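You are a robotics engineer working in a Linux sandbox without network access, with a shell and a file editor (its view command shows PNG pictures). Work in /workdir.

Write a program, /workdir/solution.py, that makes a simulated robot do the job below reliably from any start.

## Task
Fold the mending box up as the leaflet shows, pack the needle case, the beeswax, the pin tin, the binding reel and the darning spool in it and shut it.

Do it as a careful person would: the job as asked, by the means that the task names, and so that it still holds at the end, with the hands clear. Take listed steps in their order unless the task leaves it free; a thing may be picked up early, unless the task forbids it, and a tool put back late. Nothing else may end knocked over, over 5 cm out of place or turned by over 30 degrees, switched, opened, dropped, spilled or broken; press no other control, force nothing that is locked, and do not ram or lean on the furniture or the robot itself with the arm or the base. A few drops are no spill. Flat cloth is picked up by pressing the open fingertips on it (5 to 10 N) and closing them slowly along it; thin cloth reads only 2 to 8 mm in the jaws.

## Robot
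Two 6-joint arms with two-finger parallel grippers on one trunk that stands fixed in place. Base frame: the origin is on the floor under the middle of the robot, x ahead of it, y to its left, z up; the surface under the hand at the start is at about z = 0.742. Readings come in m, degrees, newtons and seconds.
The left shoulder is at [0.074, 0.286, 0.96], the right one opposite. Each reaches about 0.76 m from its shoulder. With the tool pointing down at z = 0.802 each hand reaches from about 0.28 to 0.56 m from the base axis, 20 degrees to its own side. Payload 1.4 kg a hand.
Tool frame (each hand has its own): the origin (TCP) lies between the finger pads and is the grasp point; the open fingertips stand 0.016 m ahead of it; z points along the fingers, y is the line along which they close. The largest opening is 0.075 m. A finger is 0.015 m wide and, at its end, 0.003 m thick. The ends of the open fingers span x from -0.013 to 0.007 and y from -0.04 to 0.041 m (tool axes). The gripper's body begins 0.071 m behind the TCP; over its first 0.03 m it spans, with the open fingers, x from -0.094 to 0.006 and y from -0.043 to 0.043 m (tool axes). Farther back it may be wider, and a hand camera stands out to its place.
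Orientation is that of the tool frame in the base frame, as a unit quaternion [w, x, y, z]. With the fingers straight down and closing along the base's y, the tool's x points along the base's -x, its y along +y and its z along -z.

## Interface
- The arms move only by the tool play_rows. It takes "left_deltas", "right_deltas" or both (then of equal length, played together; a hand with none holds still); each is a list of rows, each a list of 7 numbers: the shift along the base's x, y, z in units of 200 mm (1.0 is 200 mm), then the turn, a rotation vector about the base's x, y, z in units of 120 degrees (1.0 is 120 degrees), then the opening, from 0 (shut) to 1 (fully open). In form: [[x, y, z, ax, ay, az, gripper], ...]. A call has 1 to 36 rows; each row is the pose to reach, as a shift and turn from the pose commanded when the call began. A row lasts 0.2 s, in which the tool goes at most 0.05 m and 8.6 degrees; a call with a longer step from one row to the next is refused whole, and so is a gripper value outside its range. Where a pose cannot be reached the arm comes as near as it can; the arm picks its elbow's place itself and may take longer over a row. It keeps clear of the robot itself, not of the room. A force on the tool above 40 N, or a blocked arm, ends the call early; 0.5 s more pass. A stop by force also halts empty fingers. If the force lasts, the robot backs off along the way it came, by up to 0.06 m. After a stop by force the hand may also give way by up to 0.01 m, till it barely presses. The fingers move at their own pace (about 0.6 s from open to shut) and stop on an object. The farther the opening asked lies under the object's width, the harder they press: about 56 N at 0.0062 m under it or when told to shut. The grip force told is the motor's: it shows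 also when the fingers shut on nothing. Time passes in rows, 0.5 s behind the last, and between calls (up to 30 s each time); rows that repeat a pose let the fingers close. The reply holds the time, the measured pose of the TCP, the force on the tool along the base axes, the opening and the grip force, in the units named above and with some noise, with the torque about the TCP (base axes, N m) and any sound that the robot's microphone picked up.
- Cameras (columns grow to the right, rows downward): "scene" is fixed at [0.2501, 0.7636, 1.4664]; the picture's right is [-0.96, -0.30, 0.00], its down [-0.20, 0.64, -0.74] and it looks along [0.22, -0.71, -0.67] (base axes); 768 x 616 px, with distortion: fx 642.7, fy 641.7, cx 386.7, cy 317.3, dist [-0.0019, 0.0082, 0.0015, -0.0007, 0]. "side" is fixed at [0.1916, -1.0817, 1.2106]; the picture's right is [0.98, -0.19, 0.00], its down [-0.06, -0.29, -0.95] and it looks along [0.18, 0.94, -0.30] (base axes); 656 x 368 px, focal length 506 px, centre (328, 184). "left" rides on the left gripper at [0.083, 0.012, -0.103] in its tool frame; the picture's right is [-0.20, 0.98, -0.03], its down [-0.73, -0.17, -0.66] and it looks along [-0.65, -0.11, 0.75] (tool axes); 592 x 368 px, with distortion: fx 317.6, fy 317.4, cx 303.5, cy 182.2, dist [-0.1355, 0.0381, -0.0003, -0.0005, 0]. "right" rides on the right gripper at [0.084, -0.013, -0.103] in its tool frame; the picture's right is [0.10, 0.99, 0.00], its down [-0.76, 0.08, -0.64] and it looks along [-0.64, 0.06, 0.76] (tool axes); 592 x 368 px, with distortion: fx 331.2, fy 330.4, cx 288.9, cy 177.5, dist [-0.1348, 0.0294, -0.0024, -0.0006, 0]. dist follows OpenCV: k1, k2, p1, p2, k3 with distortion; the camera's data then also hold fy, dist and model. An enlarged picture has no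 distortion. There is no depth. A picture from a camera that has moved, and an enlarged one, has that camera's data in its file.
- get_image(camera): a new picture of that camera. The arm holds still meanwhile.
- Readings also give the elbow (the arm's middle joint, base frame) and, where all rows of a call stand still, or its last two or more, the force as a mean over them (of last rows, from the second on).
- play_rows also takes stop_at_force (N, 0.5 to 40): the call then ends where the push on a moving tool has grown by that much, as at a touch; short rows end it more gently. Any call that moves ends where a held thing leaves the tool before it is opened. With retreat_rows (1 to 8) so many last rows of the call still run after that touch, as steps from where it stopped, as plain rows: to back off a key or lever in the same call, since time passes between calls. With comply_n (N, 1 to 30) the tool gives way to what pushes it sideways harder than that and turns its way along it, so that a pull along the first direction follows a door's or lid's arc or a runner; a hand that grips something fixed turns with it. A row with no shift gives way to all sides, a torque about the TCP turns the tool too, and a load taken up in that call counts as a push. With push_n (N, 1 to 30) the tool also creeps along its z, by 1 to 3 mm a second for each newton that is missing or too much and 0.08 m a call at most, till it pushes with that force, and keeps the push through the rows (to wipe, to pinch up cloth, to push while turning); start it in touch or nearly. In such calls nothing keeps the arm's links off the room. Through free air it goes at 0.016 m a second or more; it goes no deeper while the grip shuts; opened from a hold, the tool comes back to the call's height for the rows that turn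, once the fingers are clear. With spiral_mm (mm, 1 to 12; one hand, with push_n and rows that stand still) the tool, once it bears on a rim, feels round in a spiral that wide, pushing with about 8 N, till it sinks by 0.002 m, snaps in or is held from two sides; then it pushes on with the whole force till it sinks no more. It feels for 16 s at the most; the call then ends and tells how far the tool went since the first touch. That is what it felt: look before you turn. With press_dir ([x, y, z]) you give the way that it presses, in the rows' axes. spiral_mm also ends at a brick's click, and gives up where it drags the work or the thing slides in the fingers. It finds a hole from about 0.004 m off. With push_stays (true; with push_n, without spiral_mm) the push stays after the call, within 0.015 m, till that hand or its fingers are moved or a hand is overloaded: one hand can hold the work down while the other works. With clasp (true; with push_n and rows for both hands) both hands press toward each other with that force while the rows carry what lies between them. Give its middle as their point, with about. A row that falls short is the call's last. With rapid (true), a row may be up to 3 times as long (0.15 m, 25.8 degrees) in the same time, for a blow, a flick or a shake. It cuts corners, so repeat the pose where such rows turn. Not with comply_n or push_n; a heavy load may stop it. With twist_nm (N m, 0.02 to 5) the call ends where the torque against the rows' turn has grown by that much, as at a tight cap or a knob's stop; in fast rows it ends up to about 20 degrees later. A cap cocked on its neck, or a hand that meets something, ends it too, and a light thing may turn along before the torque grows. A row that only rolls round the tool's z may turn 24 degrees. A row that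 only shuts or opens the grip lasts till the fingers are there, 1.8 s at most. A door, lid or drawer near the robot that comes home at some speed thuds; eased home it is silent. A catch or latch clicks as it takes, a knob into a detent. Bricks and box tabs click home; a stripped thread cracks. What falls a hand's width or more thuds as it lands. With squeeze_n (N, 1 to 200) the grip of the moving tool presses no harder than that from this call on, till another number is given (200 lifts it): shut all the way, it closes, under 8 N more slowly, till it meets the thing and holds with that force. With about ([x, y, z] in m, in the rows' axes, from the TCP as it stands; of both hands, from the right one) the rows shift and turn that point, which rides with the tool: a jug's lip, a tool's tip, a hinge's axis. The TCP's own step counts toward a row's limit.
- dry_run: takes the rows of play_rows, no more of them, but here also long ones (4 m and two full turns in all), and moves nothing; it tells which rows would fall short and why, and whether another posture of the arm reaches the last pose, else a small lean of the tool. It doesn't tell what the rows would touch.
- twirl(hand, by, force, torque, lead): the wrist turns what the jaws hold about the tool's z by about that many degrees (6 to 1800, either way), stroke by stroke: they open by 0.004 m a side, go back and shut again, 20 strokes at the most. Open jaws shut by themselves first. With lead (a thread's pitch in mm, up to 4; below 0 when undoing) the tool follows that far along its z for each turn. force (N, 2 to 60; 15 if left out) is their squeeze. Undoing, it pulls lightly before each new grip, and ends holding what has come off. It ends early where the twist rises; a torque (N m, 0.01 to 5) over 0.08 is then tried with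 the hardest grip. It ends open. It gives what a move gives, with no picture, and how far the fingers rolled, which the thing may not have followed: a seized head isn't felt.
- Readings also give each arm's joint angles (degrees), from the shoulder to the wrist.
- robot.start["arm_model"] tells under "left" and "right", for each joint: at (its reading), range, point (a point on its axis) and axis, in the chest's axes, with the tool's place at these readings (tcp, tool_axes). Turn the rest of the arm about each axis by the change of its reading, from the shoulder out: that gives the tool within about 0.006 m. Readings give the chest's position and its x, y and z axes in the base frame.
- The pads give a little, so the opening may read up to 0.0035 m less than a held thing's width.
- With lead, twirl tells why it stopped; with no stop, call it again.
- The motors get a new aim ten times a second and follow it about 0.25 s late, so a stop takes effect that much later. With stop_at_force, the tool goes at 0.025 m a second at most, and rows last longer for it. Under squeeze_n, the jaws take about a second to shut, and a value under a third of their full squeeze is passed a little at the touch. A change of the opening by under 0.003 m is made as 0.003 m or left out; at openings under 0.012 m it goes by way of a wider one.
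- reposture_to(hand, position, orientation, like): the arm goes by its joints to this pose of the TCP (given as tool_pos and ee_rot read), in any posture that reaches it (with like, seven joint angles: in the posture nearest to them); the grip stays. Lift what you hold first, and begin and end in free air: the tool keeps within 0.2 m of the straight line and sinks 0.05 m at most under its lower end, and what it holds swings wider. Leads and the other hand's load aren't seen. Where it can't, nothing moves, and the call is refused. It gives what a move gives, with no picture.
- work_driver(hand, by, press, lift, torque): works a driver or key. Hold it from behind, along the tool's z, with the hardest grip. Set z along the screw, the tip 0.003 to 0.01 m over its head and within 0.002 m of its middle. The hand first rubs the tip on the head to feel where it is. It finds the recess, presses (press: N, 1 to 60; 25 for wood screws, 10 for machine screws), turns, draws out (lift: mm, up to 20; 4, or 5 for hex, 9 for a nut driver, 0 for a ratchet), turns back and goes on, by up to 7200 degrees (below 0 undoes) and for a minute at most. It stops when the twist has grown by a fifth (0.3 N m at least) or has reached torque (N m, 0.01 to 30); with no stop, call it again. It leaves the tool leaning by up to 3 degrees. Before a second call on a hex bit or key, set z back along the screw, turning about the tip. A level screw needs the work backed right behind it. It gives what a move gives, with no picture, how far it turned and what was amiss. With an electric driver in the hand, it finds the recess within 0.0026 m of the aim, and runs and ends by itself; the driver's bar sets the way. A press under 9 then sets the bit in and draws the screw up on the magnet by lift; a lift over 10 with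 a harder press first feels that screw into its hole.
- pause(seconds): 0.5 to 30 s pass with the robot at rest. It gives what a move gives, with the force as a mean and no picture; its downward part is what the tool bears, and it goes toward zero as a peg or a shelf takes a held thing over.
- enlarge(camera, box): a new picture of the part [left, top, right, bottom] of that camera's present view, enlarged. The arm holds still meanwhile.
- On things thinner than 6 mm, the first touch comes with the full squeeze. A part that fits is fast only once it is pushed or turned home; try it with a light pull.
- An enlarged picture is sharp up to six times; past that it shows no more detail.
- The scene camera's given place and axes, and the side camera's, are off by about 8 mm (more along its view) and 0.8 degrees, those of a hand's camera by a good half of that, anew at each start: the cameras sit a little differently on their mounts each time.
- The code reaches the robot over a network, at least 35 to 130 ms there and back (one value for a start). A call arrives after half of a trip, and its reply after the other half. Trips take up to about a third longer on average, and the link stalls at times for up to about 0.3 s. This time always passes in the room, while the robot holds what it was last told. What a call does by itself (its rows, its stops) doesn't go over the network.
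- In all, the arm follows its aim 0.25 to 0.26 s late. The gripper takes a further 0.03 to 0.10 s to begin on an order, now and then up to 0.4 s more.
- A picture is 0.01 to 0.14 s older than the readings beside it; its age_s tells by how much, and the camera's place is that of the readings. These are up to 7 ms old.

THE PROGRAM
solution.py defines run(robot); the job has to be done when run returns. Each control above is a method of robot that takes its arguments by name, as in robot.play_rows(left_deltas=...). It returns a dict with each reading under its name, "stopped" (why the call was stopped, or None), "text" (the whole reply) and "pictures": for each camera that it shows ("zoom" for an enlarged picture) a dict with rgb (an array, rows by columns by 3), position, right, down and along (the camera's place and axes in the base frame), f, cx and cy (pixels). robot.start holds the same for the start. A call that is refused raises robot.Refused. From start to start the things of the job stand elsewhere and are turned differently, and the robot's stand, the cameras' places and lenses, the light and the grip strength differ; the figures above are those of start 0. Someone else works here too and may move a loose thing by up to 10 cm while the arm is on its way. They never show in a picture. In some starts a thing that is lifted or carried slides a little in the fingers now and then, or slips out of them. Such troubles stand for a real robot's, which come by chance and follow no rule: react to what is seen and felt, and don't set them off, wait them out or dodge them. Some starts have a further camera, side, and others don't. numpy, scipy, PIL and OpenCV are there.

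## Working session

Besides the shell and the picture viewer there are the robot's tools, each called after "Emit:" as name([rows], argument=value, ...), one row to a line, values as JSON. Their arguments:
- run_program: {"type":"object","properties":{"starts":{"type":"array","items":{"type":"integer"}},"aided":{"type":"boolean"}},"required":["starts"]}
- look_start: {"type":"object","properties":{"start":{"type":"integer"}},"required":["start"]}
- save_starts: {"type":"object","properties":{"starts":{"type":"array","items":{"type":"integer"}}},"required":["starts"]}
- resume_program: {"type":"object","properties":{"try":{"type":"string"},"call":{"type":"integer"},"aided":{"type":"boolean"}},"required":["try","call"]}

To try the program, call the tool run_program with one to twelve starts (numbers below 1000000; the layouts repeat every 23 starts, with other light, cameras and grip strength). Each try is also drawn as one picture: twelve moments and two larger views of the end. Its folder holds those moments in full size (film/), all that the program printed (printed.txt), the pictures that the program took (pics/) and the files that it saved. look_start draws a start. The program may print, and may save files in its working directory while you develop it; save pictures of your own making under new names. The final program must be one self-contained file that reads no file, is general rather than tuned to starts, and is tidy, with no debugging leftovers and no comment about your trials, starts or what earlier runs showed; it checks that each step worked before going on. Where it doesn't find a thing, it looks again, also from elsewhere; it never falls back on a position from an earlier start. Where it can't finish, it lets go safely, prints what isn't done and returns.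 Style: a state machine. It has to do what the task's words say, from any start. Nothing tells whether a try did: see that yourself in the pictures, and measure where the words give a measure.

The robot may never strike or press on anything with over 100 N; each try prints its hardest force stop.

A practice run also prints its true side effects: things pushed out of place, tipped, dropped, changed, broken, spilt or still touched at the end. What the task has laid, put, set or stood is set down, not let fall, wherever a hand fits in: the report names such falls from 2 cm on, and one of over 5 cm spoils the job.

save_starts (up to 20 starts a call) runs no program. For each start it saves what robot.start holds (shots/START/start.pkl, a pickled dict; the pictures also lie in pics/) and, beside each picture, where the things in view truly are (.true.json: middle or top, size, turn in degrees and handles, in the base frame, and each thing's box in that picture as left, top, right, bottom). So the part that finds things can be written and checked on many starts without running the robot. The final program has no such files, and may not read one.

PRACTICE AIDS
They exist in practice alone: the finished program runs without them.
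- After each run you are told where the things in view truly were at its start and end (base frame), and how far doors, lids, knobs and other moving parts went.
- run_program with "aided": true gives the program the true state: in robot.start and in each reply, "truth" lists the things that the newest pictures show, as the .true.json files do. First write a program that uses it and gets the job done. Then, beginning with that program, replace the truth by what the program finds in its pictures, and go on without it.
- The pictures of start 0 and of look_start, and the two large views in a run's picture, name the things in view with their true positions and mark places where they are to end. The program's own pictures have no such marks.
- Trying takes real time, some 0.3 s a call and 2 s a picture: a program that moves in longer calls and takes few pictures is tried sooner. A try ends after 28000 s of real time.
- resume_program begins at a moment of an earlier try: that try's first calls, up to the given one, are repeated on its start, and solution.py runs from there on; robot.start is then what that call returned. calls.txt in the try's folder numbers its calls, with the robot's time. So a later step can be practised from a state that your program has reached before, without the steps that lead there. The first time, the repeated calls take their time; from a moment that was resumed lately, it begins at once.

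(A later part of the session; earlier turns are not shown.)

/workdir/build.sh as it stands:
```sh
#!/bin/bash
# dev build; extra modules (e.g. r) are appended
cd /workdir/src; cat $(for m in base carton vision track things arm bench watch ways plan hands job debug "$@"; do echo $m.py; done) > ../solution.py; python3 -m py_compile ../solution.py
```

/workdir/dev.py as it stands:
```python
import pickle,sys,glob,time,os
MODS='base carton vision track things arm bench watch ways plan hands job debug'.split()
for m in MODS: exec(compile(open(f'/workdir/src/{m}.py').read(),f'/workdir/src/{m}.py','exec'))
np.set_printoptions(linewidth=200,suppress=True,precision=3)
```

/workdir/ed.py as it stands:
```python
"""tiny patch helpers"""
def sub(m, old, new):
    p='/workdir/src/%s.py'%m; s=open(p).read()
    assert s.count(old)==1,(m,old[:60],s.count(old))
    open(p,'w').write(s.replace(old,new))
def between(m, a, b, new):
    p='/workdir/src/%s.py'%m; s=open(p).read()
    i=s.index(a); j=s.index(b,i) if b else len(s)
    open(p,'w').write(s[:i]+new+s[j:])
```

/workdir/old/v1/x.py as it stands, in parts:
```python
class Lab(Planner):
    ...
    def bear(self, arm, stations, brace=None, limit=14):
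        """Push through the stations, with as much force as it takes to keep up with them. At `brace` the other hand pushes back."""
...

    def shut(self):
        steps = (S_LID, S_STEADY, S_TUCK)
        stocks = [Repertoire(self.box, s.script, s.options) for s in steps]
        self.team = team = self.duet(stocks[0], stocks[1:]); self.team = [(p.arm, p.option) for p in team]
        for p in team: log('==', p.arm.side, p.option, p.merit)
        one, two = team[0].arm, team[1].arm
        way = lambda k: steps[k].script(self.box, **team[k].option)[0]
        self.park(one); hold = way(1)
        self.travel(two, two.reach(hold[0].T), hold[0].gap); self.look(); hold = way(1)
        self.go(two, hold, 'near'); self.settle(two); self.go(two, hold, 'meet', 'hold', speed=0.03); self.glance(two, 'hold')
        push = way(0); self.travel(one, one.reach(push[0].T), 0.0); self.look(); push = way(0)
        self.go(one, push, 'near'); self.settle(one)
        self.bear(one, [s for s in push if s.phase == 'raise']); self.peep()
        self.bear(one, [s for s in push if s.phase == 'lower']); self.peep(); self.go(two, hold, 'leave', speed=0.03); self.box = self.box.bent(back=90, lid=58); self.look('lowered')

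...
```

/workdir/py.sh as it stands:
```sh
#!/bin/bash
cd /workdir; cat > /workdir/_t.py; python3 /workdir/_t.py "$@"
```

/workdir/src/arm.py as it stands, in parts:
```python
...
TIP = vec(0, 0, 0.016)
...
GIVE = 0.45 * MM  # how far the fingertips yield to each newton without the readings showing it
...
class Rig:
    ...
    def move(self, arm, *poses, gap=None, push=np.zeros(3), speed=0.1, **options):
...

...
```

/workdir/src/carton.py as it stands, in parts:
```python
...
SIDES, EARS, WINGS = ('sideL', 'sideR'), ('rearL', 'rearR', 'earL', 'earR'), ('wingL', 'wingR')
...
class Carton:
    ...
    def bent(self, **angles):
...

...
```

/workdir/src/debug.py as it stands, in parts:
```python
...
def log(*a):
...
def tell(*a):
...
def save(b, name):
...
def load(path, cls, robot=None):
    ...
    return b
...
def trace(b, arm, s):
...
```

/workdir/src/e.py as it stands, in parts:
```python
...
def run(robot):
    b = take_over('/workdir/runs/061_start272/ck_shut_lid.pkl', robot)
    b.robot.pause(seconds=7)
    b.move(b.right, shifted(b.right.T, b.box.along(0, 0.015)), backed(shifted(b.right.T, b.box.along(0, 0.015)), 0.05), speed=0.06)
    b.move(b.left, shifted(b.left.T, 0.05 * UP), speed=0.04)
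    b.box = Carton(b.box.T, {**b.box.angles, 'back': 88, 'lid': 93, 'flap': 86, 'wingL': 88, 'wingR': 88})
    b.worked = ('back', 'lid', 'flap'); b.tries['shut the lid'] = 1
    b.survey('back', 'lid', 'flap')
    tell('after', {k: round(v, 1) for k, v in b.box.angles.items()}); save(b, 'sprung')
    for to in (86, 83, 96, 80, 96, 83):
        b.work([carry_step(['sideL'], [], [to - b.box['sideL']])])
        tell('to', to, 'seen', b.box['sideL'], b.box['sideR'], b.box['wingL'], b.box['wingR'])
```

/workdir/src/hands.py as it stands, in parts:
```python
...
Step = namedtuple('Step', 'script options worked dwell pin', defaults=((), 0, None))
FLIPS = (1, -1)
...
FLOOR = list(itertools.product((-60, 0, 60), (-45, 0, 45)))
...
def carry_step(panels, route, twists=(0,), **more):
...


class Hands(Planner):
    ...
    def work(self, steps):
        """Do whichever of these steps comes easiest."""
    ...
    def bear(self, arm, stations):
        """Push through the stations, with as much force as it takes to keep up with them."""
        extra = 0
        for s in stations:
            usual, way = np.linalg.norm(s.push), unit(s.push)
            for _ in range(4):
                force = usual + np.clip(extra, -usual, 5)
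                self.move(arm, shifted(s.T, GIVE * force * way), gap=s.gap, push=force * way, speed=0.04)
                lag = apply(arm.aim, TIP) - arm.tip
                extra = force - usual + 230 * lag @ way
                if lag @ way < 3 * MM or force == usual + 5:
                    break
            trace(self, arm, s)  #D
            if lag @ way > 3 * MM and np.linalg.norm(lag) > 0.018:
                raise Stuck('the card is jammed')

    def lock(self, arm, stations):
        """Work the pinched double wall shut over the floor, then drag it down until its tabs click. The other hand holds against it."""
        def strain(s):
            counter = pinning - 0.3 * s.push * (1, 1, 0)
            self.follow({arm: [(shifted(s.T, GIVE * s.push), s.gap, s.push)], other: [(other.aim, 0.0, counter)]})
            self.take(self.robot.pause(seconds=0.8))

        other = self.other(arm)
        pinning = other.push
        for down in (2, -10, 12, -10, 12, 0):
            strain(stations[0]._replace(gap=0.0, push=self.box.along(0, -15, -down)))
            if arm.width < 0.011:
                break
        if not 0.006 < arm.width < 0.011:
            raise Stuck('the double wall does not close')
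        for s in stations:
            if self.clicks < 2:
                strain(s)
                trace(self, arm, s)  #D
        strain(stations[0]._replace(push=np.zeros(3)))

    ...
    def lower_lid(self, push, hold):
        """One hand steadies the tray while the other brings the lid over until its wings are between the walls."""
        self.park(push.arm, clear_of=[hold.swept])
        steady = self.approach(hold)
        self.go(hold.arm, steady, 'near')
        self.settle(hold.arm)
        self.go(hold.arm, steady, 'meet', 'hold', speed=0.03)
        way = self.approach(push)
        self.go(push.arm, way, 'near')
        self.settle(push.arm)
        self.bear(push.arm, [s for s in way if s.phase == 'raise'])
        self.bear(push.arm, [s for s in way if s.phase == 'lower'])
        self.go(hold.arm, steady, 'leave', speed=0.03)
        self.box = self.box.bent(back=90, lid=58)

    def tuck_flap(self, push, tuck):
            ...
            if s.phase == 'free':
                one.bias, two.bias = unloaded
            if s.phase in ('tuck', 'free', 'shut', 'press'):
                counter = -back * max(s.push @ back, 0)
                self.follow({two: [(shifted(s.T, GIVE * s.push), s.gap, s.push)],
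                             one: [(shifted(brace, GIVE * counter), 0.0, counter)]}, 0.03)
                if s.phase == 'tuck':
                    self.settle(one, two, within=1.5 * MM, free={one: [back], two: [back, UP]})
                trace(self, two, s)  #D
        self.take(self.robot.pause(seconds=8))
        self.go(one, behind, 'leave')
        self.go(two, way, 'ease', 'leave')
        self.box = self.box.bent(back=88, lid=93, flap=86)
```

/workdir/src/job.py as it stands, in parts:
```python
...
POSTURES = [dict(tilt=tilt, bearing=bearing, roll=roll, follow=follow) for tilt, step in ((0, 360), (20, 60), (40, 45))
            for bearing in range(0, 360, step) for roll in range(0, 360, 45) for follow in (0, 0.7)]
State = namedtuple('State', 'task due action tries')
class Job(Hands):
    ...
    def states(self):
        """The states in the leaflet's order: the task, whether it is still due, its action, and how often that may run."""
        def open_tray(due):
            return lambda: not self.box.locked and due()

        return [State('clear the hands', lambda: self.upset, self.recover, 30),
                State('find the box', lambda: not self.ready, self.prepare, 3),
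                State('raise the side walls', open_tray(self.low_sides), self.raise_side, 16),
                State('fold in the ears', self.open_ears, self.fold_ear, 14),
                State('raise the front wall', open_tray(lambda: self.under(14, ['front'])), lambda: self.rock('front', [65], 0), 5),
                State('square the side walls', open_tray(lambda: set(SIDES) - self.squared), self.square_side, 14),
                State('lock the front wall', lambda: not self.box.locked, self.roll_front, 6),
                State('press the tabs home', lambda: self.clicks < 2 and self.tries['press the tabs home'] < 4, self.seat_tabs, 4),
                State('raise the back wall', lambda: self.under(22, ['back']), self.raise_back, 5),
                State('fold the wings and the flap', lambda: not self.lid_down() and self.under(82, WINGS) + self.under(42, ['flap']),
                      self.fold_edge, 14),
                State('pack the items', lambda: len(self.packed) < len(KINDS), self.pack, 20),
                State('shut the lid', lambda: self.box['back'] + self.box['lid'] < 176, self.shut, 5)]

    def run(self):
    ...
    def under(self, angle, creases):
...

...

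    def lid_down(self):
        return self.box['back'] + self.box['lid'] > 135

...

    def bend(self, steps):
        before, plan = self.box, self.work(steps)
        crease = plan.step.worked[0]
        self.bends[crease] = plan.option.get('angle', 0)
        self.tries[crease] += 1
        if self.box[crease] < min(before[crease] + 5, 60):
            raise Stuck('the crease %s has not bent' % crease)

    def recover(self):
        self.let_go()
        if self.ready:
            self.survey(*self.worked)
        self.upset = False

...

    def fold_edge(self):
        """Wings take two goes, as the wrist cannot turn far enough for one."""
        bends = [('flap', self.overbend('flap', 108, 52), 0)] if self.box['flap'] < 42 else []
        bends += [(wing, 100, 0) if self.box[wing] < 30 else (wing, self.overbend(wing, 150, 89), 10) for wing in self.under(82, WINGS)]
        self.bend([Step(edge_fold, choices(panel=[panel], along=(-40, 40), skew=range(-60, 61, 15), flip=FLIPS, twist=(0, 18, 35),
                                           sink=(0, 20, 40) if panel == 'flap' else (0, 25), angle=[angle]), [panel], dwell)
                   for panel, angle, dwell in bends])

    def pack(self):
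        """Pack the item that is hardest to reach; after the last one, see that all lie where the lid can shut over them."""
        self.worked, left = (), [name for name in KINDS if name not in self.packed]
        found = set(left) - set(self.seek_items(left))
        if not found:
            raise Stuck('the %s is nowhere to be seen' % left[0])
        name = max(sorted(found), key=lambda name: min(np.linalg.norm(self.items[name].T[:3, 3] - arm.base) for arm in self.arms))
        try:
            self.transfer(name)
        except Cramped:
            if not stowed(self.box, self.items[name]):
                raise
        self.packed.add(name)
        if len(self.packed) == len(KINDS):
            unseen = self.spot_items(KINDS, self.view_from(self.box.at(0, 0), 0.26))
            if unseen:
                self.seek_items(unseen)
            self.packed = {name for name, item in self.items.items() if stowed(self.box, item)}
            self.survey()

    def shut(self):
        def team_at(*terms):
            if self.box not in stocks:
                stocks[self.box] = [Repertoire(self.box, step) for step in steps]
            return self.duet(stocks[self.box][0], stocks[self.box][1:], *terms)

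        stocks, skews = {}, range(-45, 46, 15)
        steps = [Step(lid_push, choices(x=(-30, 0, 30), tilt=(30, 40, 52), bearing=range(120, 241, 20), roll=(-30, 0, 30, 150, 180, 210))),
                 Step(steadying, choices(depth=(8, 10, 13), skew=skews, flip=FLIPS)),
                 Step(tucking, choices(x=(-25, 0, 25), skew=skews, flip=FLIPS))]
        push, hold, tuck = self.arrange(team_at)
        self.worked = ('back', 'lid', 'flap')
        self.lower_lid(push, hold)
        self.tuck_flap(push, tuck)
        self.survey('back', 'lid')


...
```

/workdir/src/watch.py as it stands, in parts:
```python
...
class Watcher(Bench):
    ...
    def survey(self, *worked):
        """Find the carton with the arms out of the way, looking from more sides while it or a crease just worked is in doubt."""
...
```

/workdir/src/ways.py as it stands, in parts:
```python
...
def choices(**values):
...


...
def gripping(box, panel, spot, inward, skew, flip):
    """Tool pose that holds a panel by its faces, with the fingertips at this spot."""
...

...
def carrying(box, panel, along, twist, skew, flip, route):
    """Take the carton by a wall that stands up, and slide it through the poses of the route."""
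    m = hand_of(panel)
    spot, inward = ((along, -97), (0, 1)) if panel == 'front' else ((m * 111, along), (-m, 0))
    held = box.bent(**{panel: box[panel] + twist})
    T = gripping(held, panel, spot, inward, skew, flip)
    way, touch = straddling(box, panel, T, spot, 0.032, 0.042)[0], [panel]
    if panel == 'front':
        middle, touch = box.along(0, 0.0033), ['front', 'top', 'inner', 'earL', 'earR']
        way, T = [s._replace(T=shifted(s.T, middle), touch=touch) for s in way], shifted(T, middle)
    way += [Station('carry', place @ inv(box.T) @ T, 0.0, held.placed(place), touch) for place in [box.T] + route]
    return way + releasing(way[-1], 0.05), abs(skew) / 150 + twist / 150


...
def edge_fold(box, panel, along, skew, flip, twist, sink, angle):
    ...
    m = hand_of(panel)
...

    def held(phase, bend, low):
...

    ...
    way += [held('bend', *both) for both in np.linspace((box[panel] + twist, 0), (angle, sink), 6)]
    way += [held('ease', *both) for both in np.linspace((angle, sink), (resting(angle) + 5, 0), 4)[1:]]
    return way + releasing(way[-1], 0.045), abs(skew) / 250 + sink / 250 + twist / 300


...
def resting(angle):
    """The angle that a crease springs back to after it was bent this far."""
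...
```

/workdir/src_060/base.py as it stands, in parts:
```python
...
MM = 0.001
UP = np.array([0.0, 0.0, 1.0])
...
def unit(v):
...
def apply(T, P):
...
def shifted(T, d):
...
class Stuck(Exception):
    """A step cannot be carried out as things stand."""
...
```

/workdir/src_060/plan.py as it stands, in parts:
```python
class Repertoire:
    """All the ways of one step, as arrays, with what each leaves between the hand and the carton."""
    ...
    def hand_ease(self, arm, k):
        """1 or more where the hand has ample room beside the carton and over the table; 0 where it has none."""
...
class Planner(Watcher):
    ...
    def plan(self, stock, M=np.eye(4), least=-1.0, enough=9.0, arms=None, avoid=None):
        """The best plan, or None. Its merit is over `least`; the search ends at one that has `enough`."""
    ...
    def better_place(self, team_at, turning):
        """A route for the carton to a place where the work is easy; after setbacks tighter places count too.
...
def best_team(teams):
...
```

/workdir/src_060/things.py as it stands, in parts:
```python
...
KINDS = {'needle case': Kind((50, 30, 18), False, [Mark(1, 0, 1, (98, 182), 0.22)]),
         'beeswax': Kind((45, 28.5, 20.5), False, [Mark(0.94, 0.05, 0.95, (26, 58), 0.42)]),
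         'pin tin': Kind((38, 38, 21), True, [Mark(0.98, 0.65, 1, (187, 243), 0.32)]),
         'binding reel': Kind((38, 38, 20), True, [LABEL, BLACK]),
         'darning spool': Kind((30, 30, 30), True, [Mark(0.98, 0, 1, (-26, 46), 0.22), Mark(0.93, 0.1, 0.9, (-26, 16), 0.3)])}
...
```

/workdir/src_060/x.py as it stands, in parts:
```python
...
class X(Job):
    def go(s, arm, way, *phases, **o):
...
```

Emit:
resume_program(try="060_start272", call=968, aided=true)

```text
start 272: the program ran to its end; ended at 1856 s after 129 calls; force stops 0; side effects: none; picture: runs/064_start272/film.png
truly, at the start (base frame, m): mending box middle [0.388, 0.129, 0.747], turned -101.0 degrees; needle case middle [0.606, -0.18, 0.763], turned -46.0 degrees; mending box inside top [0.39, 0.128, 0.748], turned -101.0 degrees; beeswax middle [0.555, -0.248, 0.763], turned -33.0 degrees; pin tin middle [0.486, -0.229, 0.764], turned 47.0 degrees; binding reel middle [0.425, -0.123, 0.764], turned -127.0 degrees; darning spool middle [0.509, -0.139, 0.768], turned 8.0 degrees; mending box front wall middle [0.292, 0.147, 0.747], turned to -0.0 degrees (shut 90.0, open 0.0); mending box wall top middle [0.267, 0.152, 0.747], turned to -0.0 degrees (shut 90.0, open 0.0); mending box right front ear middle [0.268, 0.037, 0.747], turned to -0.0 degrees (shut 90.0, open 0.0); mending box inner wall middle [0.243, 0.157, 0.747], turned to 0.0 degrees (shut 90.0, open 0.0); mending box right side middle [0.367, 0.018, 0.747], turned to 0.0 degrees (shut 90.0, open 0.0); mending box left front ear middle [0.312, 0.259, 0.747], turned to -0.0 degrees (shut 90.0, open 0.0); mending box left side middle [0.41, 0.24, 0.747], turned to 0.0 degrees (shut 90.0, open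 0.0); mending box back wall middle [0.485, 0.11, 0.747], turned to -0.0 degrees (shut 90.0, open 0.0); mending box right back ear middle [0.463, -0.001, 0.747], turned to 0.0 degrees (shut 90.0, open 0.0)
truly, at the end (base frame, m): mending box middle [0.334, 0.199, 0.747], turned -149.0 degrees; needle case middle [0.331, 0.192, 0.757], turned 34.0 degrees; mending box inside top [0.335, 0.198, 0.748], turned -149.0 degrees; beeswax middle [0.296, 0.152, 0.758], turned -49.0 degrees; pin tin middle [0.357, 0.239, 0.758], turned 9.0 degrees; binding reel middle [0.311, 0.241, 0.759], turned -163.0 degrees; darning spool middle [0.398, 0.193, 0.762], turned 48.0 degrees; mending box wall top middle [0.296, 0.262, 0.79], turned to 80.3 degrees (shut 90.0, open 0.0); mending box front wall middle [0.294, 0.265, 0.768], turned to 89.4 degrees (shut 90.0, open 0.0); mending box inner wall middle [0.298, 0.259, 0.77], turned to 98.7 degrees (shut 90.0, open 0.0); mending box left front ear middle [0.352, 0.296, 0.769], turned to 89.9 degrees (shut 90.0, open 0.0); mending box left side middle [0.413, 0.247, 0.768], turned to 88.3 degrees (shut 90.0, open 0.0); mending box right side middle [0.255, 0.152, 0.768], turned to 89.1 degrees (shut 90.0, open 0.0); mending box left back ear middle [0.43, 0.171, 0.769], turned to 89.6 degrees (shut 90.0, open 0.0); mending box right back ear middle [0.314, 0.102, 0.768], turned to 89.9 degrees (shut 90.0, open 0.0); mending box left lid wing middle [0.477, 0.135, 0.849], turned to 80.3 degrees (shut 90.0, open 0.0)
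truly, parts that move: mending box front wall turns from 90 (shut) to 0 (open) degrees: -0 at the start, -0 to 89.4 on the way, 89.4 at the end; mending box wall top turns from 90 (shut) to 0 (open) degrees: -0 at the start, -0 to 80.3 on the way, 80.3 at the end; mending box right front ear turns from 90 (shut) to 0 (open) degrees: -0 at the start, -0 to 89.5 on the way, 89.5 at the end; mending box inner wall turns from 90 (shut) to 0 (open) degrees: 0 at the start, 0 to 98.7 on the way, 98.7 at the end; mending box right side turns from 90 (shut) to 0 (open) degrees: 0 at the start, 0 to 89.2 on the way, 89.1 at the end; mending box left front ear turns from 90 (shut) to 0 (open) degrees: -0 at the start, -0 to 89.9 on the way, 89.9 at the end; mending box left side turns from 90 (shut) to 0 (open) degrees: 0 at the start, 0 to 91.8 on the way, 88.3 at the end; mending box back wall turns from 90 (shut) to 0 (open) degrees: -0 at the start, -0 to 56.5 on the way, 41.8 at the end
```

```bash
cd /workdir && sed 's/np.float64//g' runs/064_start272/log.txt | cut -c1-330
```

```text
[949 1659s] now | TRUE [0.322, 0.197, 0.747] -151.0 0 back=56.5 front=89.4 inner=98.6 lid=23.2 rearL=89.7 rearR=90.1 sideL=91.6 sideR=89.2 top=80.3
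[953 1673s]    astray left [9.77 1.35] [0. 0. 0.]
[958 1680s]   survey (0.322 0.198 -150) back=54 lid=15 flap=61 534 0.78 back ERR 1.4mm 0.2 flap+5
[960 1689s]   survey (0.322 0.198 -150) back=54 lid=15 flap=62 611 0.76 back ERR 1.1mm 0.2 flap+5 lid-8 back+6
[963 1703s]   survey (0.323 0.199 -150) back=54 lid=16 flap=59 827 0.76 back ERR 0.9mm 0.2 lid-7 back+5
[966 1719s]   survey (0.323 0.199 -150) back=53 lid=16 flap=59 970 0.77 ERR 1.0mm 0.2 lid-7 back+5
[966 1719s] after {'sideL': (91.7), 'sideR': (89.7), 'earL': 89.5, 'earR': 89.5, 'rearL': 88.5, 'rearR': 88.5, 'front': (89.0), 'top': 81.5, 'inner': 97.5, 'back': (53.4), 'lid': (15.8), 'wingL': (79.0), 'wingR': (90.7), 'flap': (59.5)} | TRUE [0.322, 0.197, 0.747] -151.0 0 back=48.4 flap=56.8 inner=98.6 lid=22.6 rearL=89.7 side
[966 1719s] SAVED sprung
[966 1719s] == carrying left panel=sideL along=-40 twist=-5.6708108395718995 skew=0 flip=-1 1.04
[970 1732s]   glance 805 0.85 ERR 2.0mm 0.2 back+5 lid-7
[978 1742s]     . grip err [-1.42 -0.7   0.88] F 0.0 w 2.0 back=48/54
[984 1749s]   survey (0.325 0.200 -150)  664 0.84 ERR 0.8mm 0.5 
[984 1749s] to 86 seen 88.65 89.87 78.96 89.35 | TRUE [0.324, 0.199, 0.747] -150.0 0 earL=89.9 flap=56.8 front=89.4 inner=98.6 sideL=88.3 sideR=89.1 top=80.3 wingL=80.3 wingR=88.5
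[984 1749s] == carrying left panel=sideL along=-40 twist=-5.649871929925837 skew=0 flip=-1 1.04
[988 1754s]   glance 858 0.89 ERR 1.2mm 0.5 
[996 1763s]     . grip err [ 0.57 -0.58 -1.58] F 0.0 w 2.0 
[1002 1771s]   survey (0.329 0.199 -149)  667 0.83 ERR 0.8mm 0.3 
[1002 1771s] to 83 seen 88.77 89.78 79.04 89.35 | TRUE [0.328, 0.198, 0.747] -150.0 0 earL=89.9 earR=89.5 flap=56.7 front=89.4 inner=98.6 rearL=89.7 sideL=88.4 sideR=89.1 top=80.3 wingL=80.3
[1002 1771s] == carrying left panel=sideL along=-40 twist=7.232860088731741 skew=0 flip=-1 0.95
[1006 1776s]   glance 801 0.88 ERR 0.9mm 0.3 
[1014 1785s]     . grip err [ 3.09 -1.16  1.61] F 0.0 w 2.6 
[1020 1792s]   survey (0.326 0.199 -150)  671 0.84 ERR 1.1mm 0.2 
[1020 1792s] to 96 seen 91.87 90.03 78.84 89.35 | TRUE [0.326, 0.198, 0.747] -150.0 0 earL=89.6 flap=56.7 front=89.4 inner=98.6 rearL=89.6 sideL=91.8 sideR=89.1 top=80.3 wingL=80.3
[1020 1792s] == carrying left panel=sideL along=-40 twist=-11.871946593816077 skew=0 flip=-1 1.08
[1024 1797s]   glance 857 0.89 ERR 1.4mm 0.3 
[1032 1806s]     . grip err [-1.74 -0.84 -1.47] F 0.0 w 2.0 
[1038 1814s]   survey (0.331 0.201 -148)  665 0.83 ERR 1.2mm 0.1 
[1038 1814s] to 80 seen 88.82 89.74 79.22 89.03 | TRUE [0.331, 0.2, 0.747] -149.0 0 front=89.4 inner=98.6 rearL=89.6 rearR=89.9 sideL=88.4 sideR=89.1 top=80.3 wingL=80.3 wingR=88.3
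[1038 1814s] == carrying left panel=sideL along=-40 twist=7.180775011953941 skew=0 flip=-1 0.95
[1042 1819s]   glance 809 0.87 ERR 0.9mm 0.1 
[1049 1827s]     . grip err [ 2.33 -0.44  1.13] F 0.0 w 2.6 
[1055 1834s]   survey (0.330 0.200 -149)  661 0.83 ERR 1.3mm 0.5 
[1055 1834s] to 96 seen 91.93 89.85 78.97 89.09 | TRUE [0.33, 0.199, 0.747] -149.0 0 earL=89.6 front=89.4 inner=98.6 rearL=89.6 rearR=89.9 sideL=91.8 sideR=89.1 top=80.3 wingL=80.3
[1055 1834s] == carrying left panel=sideL along=-40 twist=-8.932610260692385 skew=0 flip=-1 1.06
[1059 1839s]   glance 831 0.85 ERR 1.6mm 0.5 
[1067 1848s]     . grip err [-0.93 -2.33 -2.98] F 0.0 w 2.0 sideL=88/92
[1073 1856s]   survey (0.334 0.200 -149)  685 0.84 ERR 1.4mm 0.0 
[1073 1856s] to 83 seen 88.67 89.86 79.17 88.9 | TRUE [0.334, 0.199, 0.747] -149.0 0 earL=89.9 front=89.4 inner=98.7 rearL=89.6 rearR=89.9 sideL=88.3 sideR=89.1 top=80.3 wingL=80.3
```

```bash
cd /workdir && diff -r src_060 src | grep -v "^[<>] *$" | grep -c "" ; grep -n "rival\|TUCKED\|fromkeys(SIDES" src/*.py | cut -c1-170; cat dry.py mock.py | head -120
```

```text
126
src/bench.py:20:        self.rival = None  # another state that the carton may be in, while that is being found out
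src/bench.py:38:        self.box, self.rival = box, None
src/bench.py:67:        card = np.min([np.ones(len(Q))] + [panel_gaps(box.stack, B).min((1, 2)) for box in (self.box, self.rival) if box], 0)
src/carton.py:44:TUCKED = dict(wingL=88.0, wingR=88.0, flap=85.0)
src/carton.py:92:        self.held.update(TUCKED if self.shut else {})
src/debug.py:51:    b.tries = Counter(b.tries); b.slack = False; b.rival = None
src/track.py:227:        creases = dict.fromkeys(SIDES, 1.5) | {name: 8 if name in worked else 3 for name in box.loose}
src/track.py:244:    rivals = [box.bent(**{crease: angle}) for angle in range(0, 105, 4) if abs(angle - box[crease]) > 20]
src/track.py:245:    return credit(box, shots).sum() - max(credit(rival, shots).sum() for rival in rivals)
src/watch.py:226:            self.rival = result.box
from dev import *
import dev,tempfile
exec(open('/workdir/mock.py').read(),dev.__dict__)
class Dry(Job):
    def prepare(s):
        import json
        sh=Shot(s.robot.start['pictures']['scene'],balls=s.all_balls()); tr=json.load(open('/workdir/shots/%d/pics/000_scene.true.json'%s.n)); 
        T={}
        for f in glob.glob('/workdir/shots/%d/pics/*.true.json'%s.n):
            j=json.load(open(f)); T.update({t['name']:t for t in (j if isinstance(j,list) else next(v for v in j.values() if isinstance(v,list)))})
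        s.box=Carton(true_pose(T['mending box'])); s.table=s.box.T[2,3]-THICK/2
        sh.slack=np.repeat((.8*DEG,.02),3); sh.T=sh.swing_onto(s.box,3); sh.T=fit(s.box,[sh]).poses[0]; sh.white=sh.card_colour(s.box)
        s.ground=Ground(s.box,[sh]); s.items={k:Item(k,pose(true_pose(T[k])[:3,:3],(*T[k]['centre'][:2],s.table+BOARD))) for k in KINDS}
        s.ground.mark_board(s.items.values()); s.mind(); s.park(*s.arms); s.ready=True
    def glance(s,*a): pass
    def perform(s,plan): s.last=plan; super().perform(plan)
    def survey(s,*w):
        s.park(*s.arms); p=getattr(s,'last',None); s.last=None
        if not p or not w: return
        f=p.step.script
        if f is ear_fold: s.box=s.box.bent(**{w[0]:89})
        if f is side_fold: s.box=s.box.bent(**{w[0]:43 if p.option['angle']<100 else 86})
        if f is rocking: s.box=s.box.bent(**{w[0]:27 if w[0]=='front' else 37 if p.option['angle']>85 else 31})
        if f is edge_fold: s.box=s.box.bent(**{w[0]:50 if p.option['angle']<120 else 88})
        if f is carrying and w: s.box=s.box.bent(**{w[0]:87})
        if f is seating: s.clicks=2
        if f is rolling: s.clicks=2*(s.n%2); s.box=s.box.bent(top=81,inner=98)
    def seek_items(s,n): s.park(*s.arms); return []
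    def spot_items(s,n,sh,t=()): return []
    def views_of(s,*a): return []
_save=dev.save
def sv(b,n):
    l=b.__dict__.pop('last',None); _save(b,n); b.last=None
dev.save=sv; dev.check_box=lambda *a:None
dev.find_carton=lambda b,*a:Fit(b,[],[dict(good=np.zeros(1),index=np.zeros(1))],{})
for n in map(int,sys.argv[1:] if __name__=="__main__" else []):
    os.makedirs('/tmp/dry/%d'%n,exist_ok=True); os.chdir('/tmp/dry/%d'%n); os.system('rm -f log.txt')
    m=dev.Mock(pickle.load(open('/workdir/shots/%d/start.pkl'%n,'rb'))); m.Refused=KeyboardInterrupt
    b=Dry(spy(m)); b.n=n; m.adopt(b); t=time.time(); b.run()
    L=open('log.txt').read(); print('#',n,'cpu %.0f sim %.0f'%(time.time()-t,m.state['clock']),'moves',L.count('] place'),'min merit',sorted(float(l.split()[-1]) for l in L.splitlines() if '==' in l)[:3],flush=True)
# kinematic mock robot; exec'd after dev
class Mock:
    Refused = Exception
    def __init__(s, start):
        s.start = start; s.state = {k: v for k, v in start.items() if k != 'pictures'}; s.state.update(stopped=None, text=''); s.rows = 0; s.bench = None
        s.cmd = {}
        for side in ('left', 'right'):
            w, x, y, z = start[side + '_ee_rot']; s.cmd[side] = pose(Rot.from_quat([x, y, z, w]).as_matrix(), start[side + '_tool_pos'])
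    def adopt(s, b):
        s.bench = b
        for a in b.arms: s.cmd[a.side] = a.command.copy(); s.show(a.side, a.reading)
    def show(s, side, T):
        x, y, z, w = Rot.from_matrix(T[:3, :3]).as_quat(); s.state[side + '_ee_rot'] = [w, x, y, z]; s.state[side + '_tool_pos'] = T[:3, 3].tolist()
    def play_rows(s, **kw):
        s.sq = kw.get('squeeze_n', s.__dict__.get('sq'))
        for side in ('left', 'right'):
            rows = kw.get(side + '_deltas')
            if rows:
                assert 1 <= len(rows) <= 36 and np.isfinite(rows).all()
                r = np.array(rows[-1]); T = s.cmd[side]
                s.cmd[side] = T = pose(rot(r[3:6] * 120 * DEG) @ T[:3, :3], T[:3, 3] + r[:3] * 0.2)
                if s.bench: a = getattr(s.bench, side); T = a.chain(a.goal)[0]
                s.show(side, T); s.state[side + '_grip_width'] = max(r[6] * OPEN, {14: 0.03, 6: 0.037}.get(s.__dict__.get('sq'), 0.0085)); n = len(rows)
        s.state['clock'] += 0.2 * n + 0.6
        return dict(s.state)
    def pause(s, seconds): s.state['clock'] += seconds; return dict(s.state)
    def get_image(s, camera): return dict(s.state, pictures=s.start['pictures'])
    def enlarge(s, camera, box): return dict(s.state, pictures={'zoom': s.start['pictures'][camera]})
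```

```bash
cd /workdir && grep -h "\. shut err" runs/05[679]_*/log.txt | cut -c1-110; ./py.sh <<'EOF'
from dev import *
import dev
dev.log=lambda *a:print(*a)
b=load('runs/064_start272/ck_sprung.pkl',Job)
for angle in (100,150,154,157,160,165):
    st=Step(edge_fold, choices(panel=['wingL'], along=(-40, 40), skew=range(-60, 61, 15), flip=FLIPS, twist=(0, 18, 35), sink=(0,), angle=[angle]), ['wingL'], 0)
    R=Repertoire(b.box,st)
    e=[R.hand_ease(b.left,k) for k in range(len(R.ways))]
    p=b.plan(R)
    print(angle,max(e),sum(np.array(e)>.25),len(e),p and (p.merit,p.option))
    if not p: b.better_place(lambda *t:best_team([[b.plan(R,*t)]]),True)
EOF
```

```text
[1025 1718s]     . shut err [-3.8   1.14 -0.24] F 4.0 w 51.9 flap=84/90 inner=92/97 lid=95/90 top=87/82
[977 1640s]     . shut err [-4.84 -1.57 -0.24] F 4.0 w 52.7 flap=85/90 lid=95/90
[1094 1813s]     . shut err [-3.26  0.56 -0.18] F 4.0 w 50.4 flap=85/90 inner=90/97 lid=94/90 top=89/82
[941 1584s]     . shut err [-5.6  -0.21 -0.83] F 4.0 w 50.4 flap=85/90 lid=95/90
[940 1527s]     . shut err [-2.54 -0.05 -1.27] F 4.0 w 51.4 flap=86/90 lid=94/90
[1009 1600s]     . shut err [-3.13  0.33 -1.33] F 4.0 w 51.5 flap=85/90 inner=89/98 lid=95/90 top=90/82
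[1050 1681s]     . shut err [-3.27 -1.46  0.13] F 4.0 w 51.2 flap=86/90 lid=93/90
[1224 2198s]     . shut err [-2.75  0.79  0.63] F 4.0 w 50.4 flap=85/90 lid=94/90
[1110 2017s]     . shut err [-6.48  0.21 -0.57] F 4.0 w 50.2 flap=84/90 inner=88/98 lid=95/90 top=91/82
[966 1511s]     . shut err [-6.9  -1.78 -2.23] F 4.0 w 52.5 flap=85/90 lid=94/90
[1072 1906s]     . shut err [-1.23 -0.97  0.68] F 4.0 w 52.5 flap=86/90 inner=93/97 lid=94/90
[1045 1723s]     . shut err [-5.21 -0.99 -0.92] F 4.0 w 52.5 flap=85/90 lid=95/90
[1003 1592s]     . shut err [-0.49 -2.83 -0.02] F 4.0 w 51.4 flap=85/90 lid=94/90
[1268 2142s]     . shut err [-2.13 -0.6  -0.74] F 4.0 w 51.2 flap=85/90 lid=94/90
[937 1583s]     . shut err [-4.94 -4.55 -1.5 ] F 4.0 w 52.4 flap=85/90 lid=95/90
[944 1534s]     . shut err [-2.66 -1.36 -0.76] F 4.0 w 51.3 flap=85/90 lid=95/90
[1033 1635s]     . shut err [-5.13 -0.62 -0.7 ] F 4.0 w 52.5 flap=85/90 lid=94/90
[982 1594s]     . shut err [-2.9  -1.21 -0.78] F 4.0 w 51.9 flap=85/90 lid=95/90
[1019 1625s]     . shut err [-2.35 -3.16 -2.48] F 4.0 w 51.2 back=87/90 flap=85/90 lid=95/90
[980 1649s]     . shut err [-2.68 -0.01 -0.93] F 4.0 w 51.3 flap=85/90 lid=94/90
[1006 1591s]     . shut err [-3.54 -1.02 -0.5 ] F 4.0 w 52.8 flap=85/90 lid=95/90
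[991 1571s]     . shut err [-2.15  0.61 -0.17] F 4.0 w 50.0 flap=86/90 inner=93/99 lid=94/90
[917 1488s]     . shut err [-6.46 -2.8  -0.86] F 4.0 w 53.0 flap=85/90 lid=95/90
[1050 1626s]     . shut err [-4.29  0.64  0.63] F 4.0 w 51.8 flap=84/90 inner=92/98 lid=95/90
[1020 1627s]     . shut err [-2.27 -4.2   0.63] F 4.0 w 51.8 flap=85/90 inner=93/98 lid=94/90 top=86/82
[996 1560s]     . shut err [-2.4  -0.69 -0.87] F 4.0 w 51.8 flap=85/90 inner=92/98 lid=95/90 top=87/82
[1078 1688s]     . shut err [-4.68  0.77 -0.72] F 4.0 w 50.0 flap=85/90 inner=90/98 lid=95/90 top=89/82
100 4.203753421191319 39 108 (np.float64(0.6550897462437115), {'panel': 'wingL', 'along': -40, 'skew': -15, 'flip': -1, 'twist': 0, 'sink': 0, 'angle': 100})
150 1.2559830641437202 15 108 None
place [   0.3      0.44  -195.258] 0.38763684950403343 14.803118619434352 0.037446015256388465
154 0.6343079415567126 9 108 None
place [   0.34     0.36  -217.758] -0.10520566987495017 12.631545744180544 0.04128786825732095
157 0.12564151589596365 0 108 None
place [   0.32     0.2   -150.258] -0.8 0.0 0.06085032193925505
160 -0.4373251787148635 0 108 None
place [   0.32     0.2   -150.258] -0.8 0.0 0.06085032193925505
165 -1.4353134651274435 0 108 None
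place [   0.32     0.2   -150.258] -0.8 0.0 0.06085032193925505
```

```bash
cd /workdir && ./py.sh <<'EOF'
from ed import *
sub('ways','''    """Take the carton by a wall that stands up, and slide it through the poses of the route."""''',
'''    """Take the carton by a wall that stands up, and slide it through the poses of the route. A tray's side is kept leaning out."""''')
sub('ways',"    held = box.bent(**{panel: box[panel] + twist})\n    T = gripping(held","    held = box.bent(**{panel: (86 if panel in box.held else box[panel]) + twist})\n    T = gripping(held")
sub('ways',"np.linspace((angle, sink), (resting(angle) + 5, 0), 4)[1:]]","np.linspace((angle, sink), (max(resting(angle), box[panel]) + 5, 0), 4)[1:]]")
sub('hands','''        """Push through the stations, with as much force as it takes to keep up with them."""
        extra = 0
''','''        """Push through the stations, with as much force as it takes to keep up with them. Tells whether the last one was reached."""
        extra, short = 0, 0
''')
between('hands',"                lag = apply(arm.aim, TIP) - arm.tip\n","    def lock(",'''                lag = apply(arm.aim, TIP) - arm.tip
                short = lag @ way
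                extra = force - usual + 230 * short
                if short < 3 * MM or force == usual + 5:
                    break
            trace(self, arm, s)  #D
            if short > 3 * MM and np.linalg.norm(lag) > 0.018:
                raise Stuck('the card is jammed')
        return short < 5 * MM

''')
EOF
sed -n '/def bear/,/def lock/p' src/hands.py; ./py.sh <<'EOF'
from dev import *
import dev
dev.log=lambda *a:print(*a)
for r in ('061_start272','061_start257'):
  b=load('runs/%s/ck_fold_the.pkl'%r,Job)
  for angle in (153,163,168,173):
    st=Step(ear_fold, [dict(posture, ear='earL', angle=angle) for posture in POSTURES], ['earL'], 8, (12, FLOOR))
    R=Repertoire(b.box,st)
    e=[R.hand_ease(b.left,k) for k in range(len(R.ways))] or [0]
    p=b.plan(R)
    print(angle,max(e),sum(np.array(e)>.25),len(e),p and p.merit)
  b=load('runs/%s/ck_fold_wings.pkl'%r,Job)
  for angle in (108,118,128):
    st=Step(edge_fold, choices(panel=['flap'], along=(-40, 40), skew=range(-60, 61, 15), flip=FLIPS, twist=(0, 18, 35), sink=(0,20,40), angle=[angle]), ['flap'], 0)
    R=Repertoire(b.box.bent(flap=40),st)
    e=[R.hand_ease(b.left,k) for k in range(len(R.ways))]
    p=b.plan(R)
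    print(angle,max(e),sum(np.array(e)>.25),len(e),p and p.merit)
EOF
```

```text
    def bear(self, arm, stations):
        """Push through the stations, with as much force as it takes to keep up with them. Tells whether the last one was reached."""
        extra, short = 0, 0
        for s in stations:
            usual, way = np.linalg.norm(s.push), unit(s.push)
            for _ in range(4):
                force = usual + np.clip(extra, -usual, 5)
                self.move(arm, shifted(s.T, GIVE * force * way), gap=s.gap, push=force * way, speed=0.04)
                lag = apply(arm.aim, TIP) - arm.tip
                short = lag @ way
                extra = force - usual + 230 * short
                if short < 3 * MM or force == usual + 5:
                    break
            trace(self, arm, s)  #D
            if short > 3 * MM and np.linalg.norm(lag) > 0.018:
                raise Stuck('the card is jammed')
        return short < 5 * MM

    def lock(self, arm, stations):
153 2.7432959115883775 33 35 -0.38859499473063563
163 2.6099648227001837 27 28 -0.3770769591040348
168 2.520964620476866 23 23 -0.3836933224483119
173 1.642841641600779 19 23 -0.3855299129170492
108 4.428766753150504 240 324 0.94
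118 3.906332607915574 234 324 0.94
128 3.2297579467839137 204 324 0.94
153 2.7486874994216968 28 28 0.17293253087616367
163 2.6090750906724396 23 24 -0.059051436689170234
168 2.6080509170756465 20 21 None
173 1.7112404132567145 18 19 None
108 4.42876675315048 168 324 1.0
118 3.906332607915545 168 324 1.0
128 3.2297579467839195 156 324 1.0
```

```bash
cd /workdir && grep -h "\. lower" runs/05[2679]_*/log.txt runs/061*/log.txt | sed 's/.* F //' | awk '{print $1}' | sort -n | tail -8 | tr '\n' ' '; ./py.sh <<'EOF'
from ed import *
between('hands',"    def bear(","    def lock(",'''    def bear(self, arm, stations, leeway=0.018):
        """Push through the stations, with as much force as it takes to keep up with them."""
        extra = 0
        for s in stations:
            usual, way = np.linalg.norm(s.push), unit(s.push)
            for _ in range(4):
                force = usual + np.clip(extra, -usual, 5)
                self.move(arm, shifted(s.T, GIVE * force * way), gap=s.gap, push=force * way, speed=0.04)
                lag = apply(arm.aim, TIP) - arm.tip
                extra = force - usual + 230 * lag @ way
                if lag @ way < 3 * MM or force == usual + 5:
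                    break
            trace(self, arm, s)  #D
            if lag @ way > leeway or lag @ way > 3 * MM and np.linalg.norm(lag) > 0.018:
                raise Stuck('the card is jammed')

''')
sub('hands','''        self.bear(push.arm, [s for s in way if s.phase == 'lower'])
        self.go(hold.arm, steady, 'leave', speed=0.03)
        self.box = self.box.bent(back=90, lid=58)
''','''        try:
            self.bear(push.arm, [s for s in way if s.phase == 'lower'], 6 * MM)
            self.box = self.box.bent(back=90, lid=58)
        except Stuck:  # A wing that lands on a wall stops the lid, which is then eased open again.
            self.go(push.arm, way[::-1], 'raise', 'near')
            self.box = self.box.bent(back=48, lid=16)
            raise
        finally:
            self.go(hold.arm, steady, 'leave', speed=0.03)
''')
sub('hands','''                trace(self, two, s)  #D
''','''                trace(self, two, s)  #D
                if s.phase == 'shut' and (apply(two.aim, TIP) - two.tip) @ UP > 6 * MM:
                    raise Stuck('the lid has got away')
''')
sub('job','''                State('fold the wings and the flap', lambda: not self.lid_down() and self.under(82, WINGS) + self.under(42, ['flap']),
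                      self.fold_edge, 14),
                State('pack the items', lambda: len(self.packed) < len(KINDS), self.pack, 20),
                State('shut the lid', lambda: self.box['back'] + self.box['lid'] < 176, self.shut, 5)]
''','''                State('fold the wings and the flap', lambda: self.open_wings() or self.box['flap'] < 42, self.fold_edge, 18),
                State('pack the items', lambda: len(self.packed) < len(KINDS), self.pack, 20),
                State('spread the side walls', lambda: self.tries['spread the side walls'] < 4 and self.tight_sides(), self.spread_side, 4),
                State('shut the lid', lambda: not self.box.shut, self.shut, 6)]
''')
between('job',"    def lid_down(self):","    def bend(",'''    def open_wings(self):
        """The wings that are not yet square to the lid; after many goes a little less has to do."""
        return [wing for wing in WINGS if self.box[wing] < (83 if self.tries[wing] + self.setbacks < 5 else 72)]

    def tight_sides(self):
        """The side walls that lean in so far that a wing might land on them."""
        return [side for side, wing in zip(SIDES, WINGS) if self.box[side] > np.interp(self.box[wing], (84, 90), (89.6, 91))]

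    def overbend(self, crease, usual, wanted):
        """How far to bend a crease: farther than last time, if it then sprang back a little too far."""
        short, most = wanted - self.box[crease], usual + max(20 - 7 * self.setbacks, 0)
        return np.clip(self.bends.get(crease, 0) + min(short, 10), usual, most) if short < 22 else usual

''')
between('job',"    def fold_edge(self):","    def pack(",'''    def fold_edge(self):
        """Wings take two goes, as the wrist cannot turn far enough for one. If a wall has pushed one out again, the first may do."""
        def step(panel, angle, dwell):
            sinks = [0] if self.packed else (0, 20, 40) if panel == 'flap' else (0, 25)
            return Step(edge_fold, choices(panel=[panel], along=(-40, 40), skew=range(-60, 61, 15), flip=FLIPS, twist=(0, 18, 35),
                                           sink=sinks, angle=[angle]), [panel], dwell)

        steps = [step('flap', self.overbend('flap', 108, 52), 0)] if self.box['flap'] < 42 else []
        for wing in self.open_wings():
            first = self.box[wing] < 30 or self.packed and self.bends.get(wing) == 150
            steps.append(step(wing, 100, 0) if first else step(wing, 150, 10 if self.tries[wing] < 2 else 25))
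        self.bend(steps)

''')
sub('job','''    def shut(self):
''','''    def spread_side(self):
        self.work([carry_step(self.tight_sides(), [])])

    def shut(self):
''')
sub('job',"        self.survey('back', 'lid')\n","        self.survey(*self.worked)\n")
EOF
grep -n "lid_down" src/*.py
cat > /tmp/tail.py <<'EOF'
def run(robot):
    b = load('/workdir/runs/064_start272/ck_sprung.pkl', Job, robot)
    b.bends = {'wingL': 150, 'wingR': 150, 'flap': 108}
    b.fold_edge()
    tell('wing')
    b.work([carry_step(['sideL'], [], [10])])
    tell('leaned in', b.tight_sides()); save(b, 'leaned')
    try: b.shut()
    except Stuck as e: log('STUCK', e); b.upset = True; b.setbacks = 1
    save(b, 'caught')
    b.run()
EOF
cp /tmp/tail.py src/x.py; ./build.sh x; grep -n "get_image\|enlarge" runs/064_start272/calls.txt | awk -F'[: ]' '$2>968' | head -22
```

```text
3.7 3.7 3.7 3.7 3.7 3.8 3.8 4.1 970:970 1658.7 s get_image
971:971 1658.8 s get_image
972:972 1659.0 s get_image
973:973 1659.1 s get_image
981:981 1680.5 s enlarge
982:982 1680.7 s enlarge
984:984 1688.8 s get_image
987:987 1702.8 s get_image
990:990 1719.0 s get_image
992:992 1732.4 s enlarge
993:993 1732.6 s enlarge
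994:994 1732.7 s get_image
1002:1002 1741.7 s get_image
1007:1007 1749.3 s enlarge
1008:1008 1749.5 s enlarge
1010:1010 1753.9 s enlarge
1011:1011 1754.1 s enlarge
1012:1012 1754.2 s get_image
1020:1020 1763.3 s get_image
1025:1025 1770.8 s enlarge
1026:1026 1770.9 s enlarge
1028:1028 1775.7 s enlarge
```

```bash
cd /workdir && ./py.sh <<'EOF'
from ed import *
sub('job',"        return [wing for wing in WINGS if self.box[wing] < (83 if self.tries[wing] + self.setbacks < 5 else 72)]",
"        return self.under(83 if self.tries['fold the wings and the flap'] < 11 else 72, WINGS)")
between('e',"    for to in (86",None,'''    b.fold_edge()
    tell('wing')
    b.work([carry_step(['sideL'], [], [10])])
    tell('leaned in', b.tight_sides()); save(b, 'leaned')
    def lower(push, hold, old=b.lower_lid):
        tell('lowering'); old(push, hold)
    try: Job.shut(b)
    except Stuck as e: log('STUCK', e); b.upset = True; b.setbacks = 1
    save(b, 'caught')
    b.run()
''')
EOF
./build.sh e
```

```text
(no output)
```

Emit:
resume_program(try="060_start272", call=968, aided=true)

```text
start 272: the program ran to its end; ended at 2033 s after 186 calls; force stops 0; side effects: none; picture: runs/065_start272/film.png
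truly, at the start (base frame, m): mending box middle [0.388, 0.129, 0.747], turned -101.0 degrees; needle case middle [0.606, -0.18, 0.763], turned -46.0 degrees; mending box inside top [0.39, 0.128, 0.748], turned -101.0 degrees; beeswax middle [0.555, -0.248, 0.763], turned -33.0 degrees; pin tin middle [0.486, -0.229, 0.764], turned 47.0 degrees; binding reel middle [0.425, -0.123, 0.764], turned -127.0 degrees; darning spool middle [0.509, -0.139, 0.768], turned 8.0 degrees; mending box front wall middle [0.292, 0.147, 0.747], turned to -0.0 degrees (shut 90.0, open 0.0); mending box wall top middle [0.267, 0.152, 0.747], turned to -0.0 degrees (shut 90.0, open 0.0); mending box right front ear middle [0.268, 0.037, 0.747], turned to -0.0 degrees (shut 90.0, open 0.0); mending box inner wall middle [0.243, 0.157, 0.747], turned to 0.0 degrees (shut 90.0, open 0.0); mending box right side middle [0.367, 0.018, 0.747], turned to 0.0 degrees (shut 90.0, open 0.0); mending box left front ear middle [0.312, 0.259, 0.747], turned to -0.0 degrees (shut 90.0, open 0.0); mending box left side middle [0.41, 0.24, 0.747], turned to 0.0 degrees (shut 90.0, open 0.0); mending box back wall middle [0.485, 0.11, 0.747], turned to -0.0 degrees (shut 90.0, open 0.0); mending box right back ear middle [0.463, -0.001, 0.747], turned to 0.0 degrees (shut 90.0, open 0.0)
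truly, at the end (base frame, m): mending box middle [0.344, 0.204, 0.747], turned -158.0 degrees; needle case middle [0.341, 0.197, 0.757], turned 23.0 degrees; mending box inside top [0.344, 0.202, 0.748], turned -158.0 degrees; beeswax middle [0.31, 0.156, 0.758], turned -39.0 degrees; pin tin middle [0.373, 0.238, 0.758], turned 1.0 degrees; binding reel middle [0.288, 0.211, 0.759], turned 82.0 degrees; darning spool middle [0.404, 0.186, 0.762], turned 39.0 degrees; mending box wall top middle [0.316, 0.272, 0.79], turned to 80.3 degrees (shut 90.0, open 0.0); mending box front wall middle [0.315, 0.275, 0.768], turned to 89.4 degrees (shut 90.0, open 0.0); mending box inner wall middle [0.317, 0.268, 0.77], turned to 98.6 degrees (shut 90.0, open 0.0); mending box lid flap middle [0.319, 0.264, 0.769], turned to 85.2 degrees (shut 90.0, open 0.0); mending box lid middle [0.346, 0.197, 0.788], turned to 94.4 degrees (shut 90.0, open 0.0); mending box right side middle [0.259, 0.169, 0.768], turned to 89.4 degrees (shut 90.0, open 0.0); mending box right lid wing middle [0.264, 0.166, 0.771], turned to 88.1 degrees (shut 90.0, open 0.0); mending box left lid wing middle [0.427, 0.232, 0.771], turned to 87.4 degrees (shut 90.0, open 0.0); mending box left side middle [0.429, 0.238, 0.768], turned to 89.4 degrees (shut 90.0, open 0.0)
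truly, parts that move: mending box front wall turns from 90 (shut) to 0 (open) degrees: -0 at the start, -0 to 90.7 on the way, 89.4 at the end; mending box wall top turns from 90 (shut) to 0 (open) degrees: -0 at the start, -0 to 80.3 on the way, 80.3 at the end; mending box right front ear turns from 90 (shut) to 0 (open) degrees: -0 at the start, -0 to 90.8 on the way, 89.5 at the end; mending box inner wall turns from 90 (shut) to 0 (open) degrees: 0 at the start, 0 to 98.7 on the way, 98.6 at the end; mending box right side turns from 90 (shut) to 0 (open) degrees: 0 at the start, 0 to 89.4 on the way, 89.4 at the end; mending box left front ear turns from 90 (shut) to 0 (open) degrees: -0 at the start, -0 to 89.6 on the way, 89.6 at the end; mending box left side turns from 90 (shut) to 0 (open) degrees: 0 at the start, 0 to 91.8 on the way, 89.4 at the end; mending box back wall turns from 90 (shut) to 0 (open) degrees: -0 at the start, -0 to 90.6 on the way, 87.1 at the end
The box is folded, packed and shut.
```

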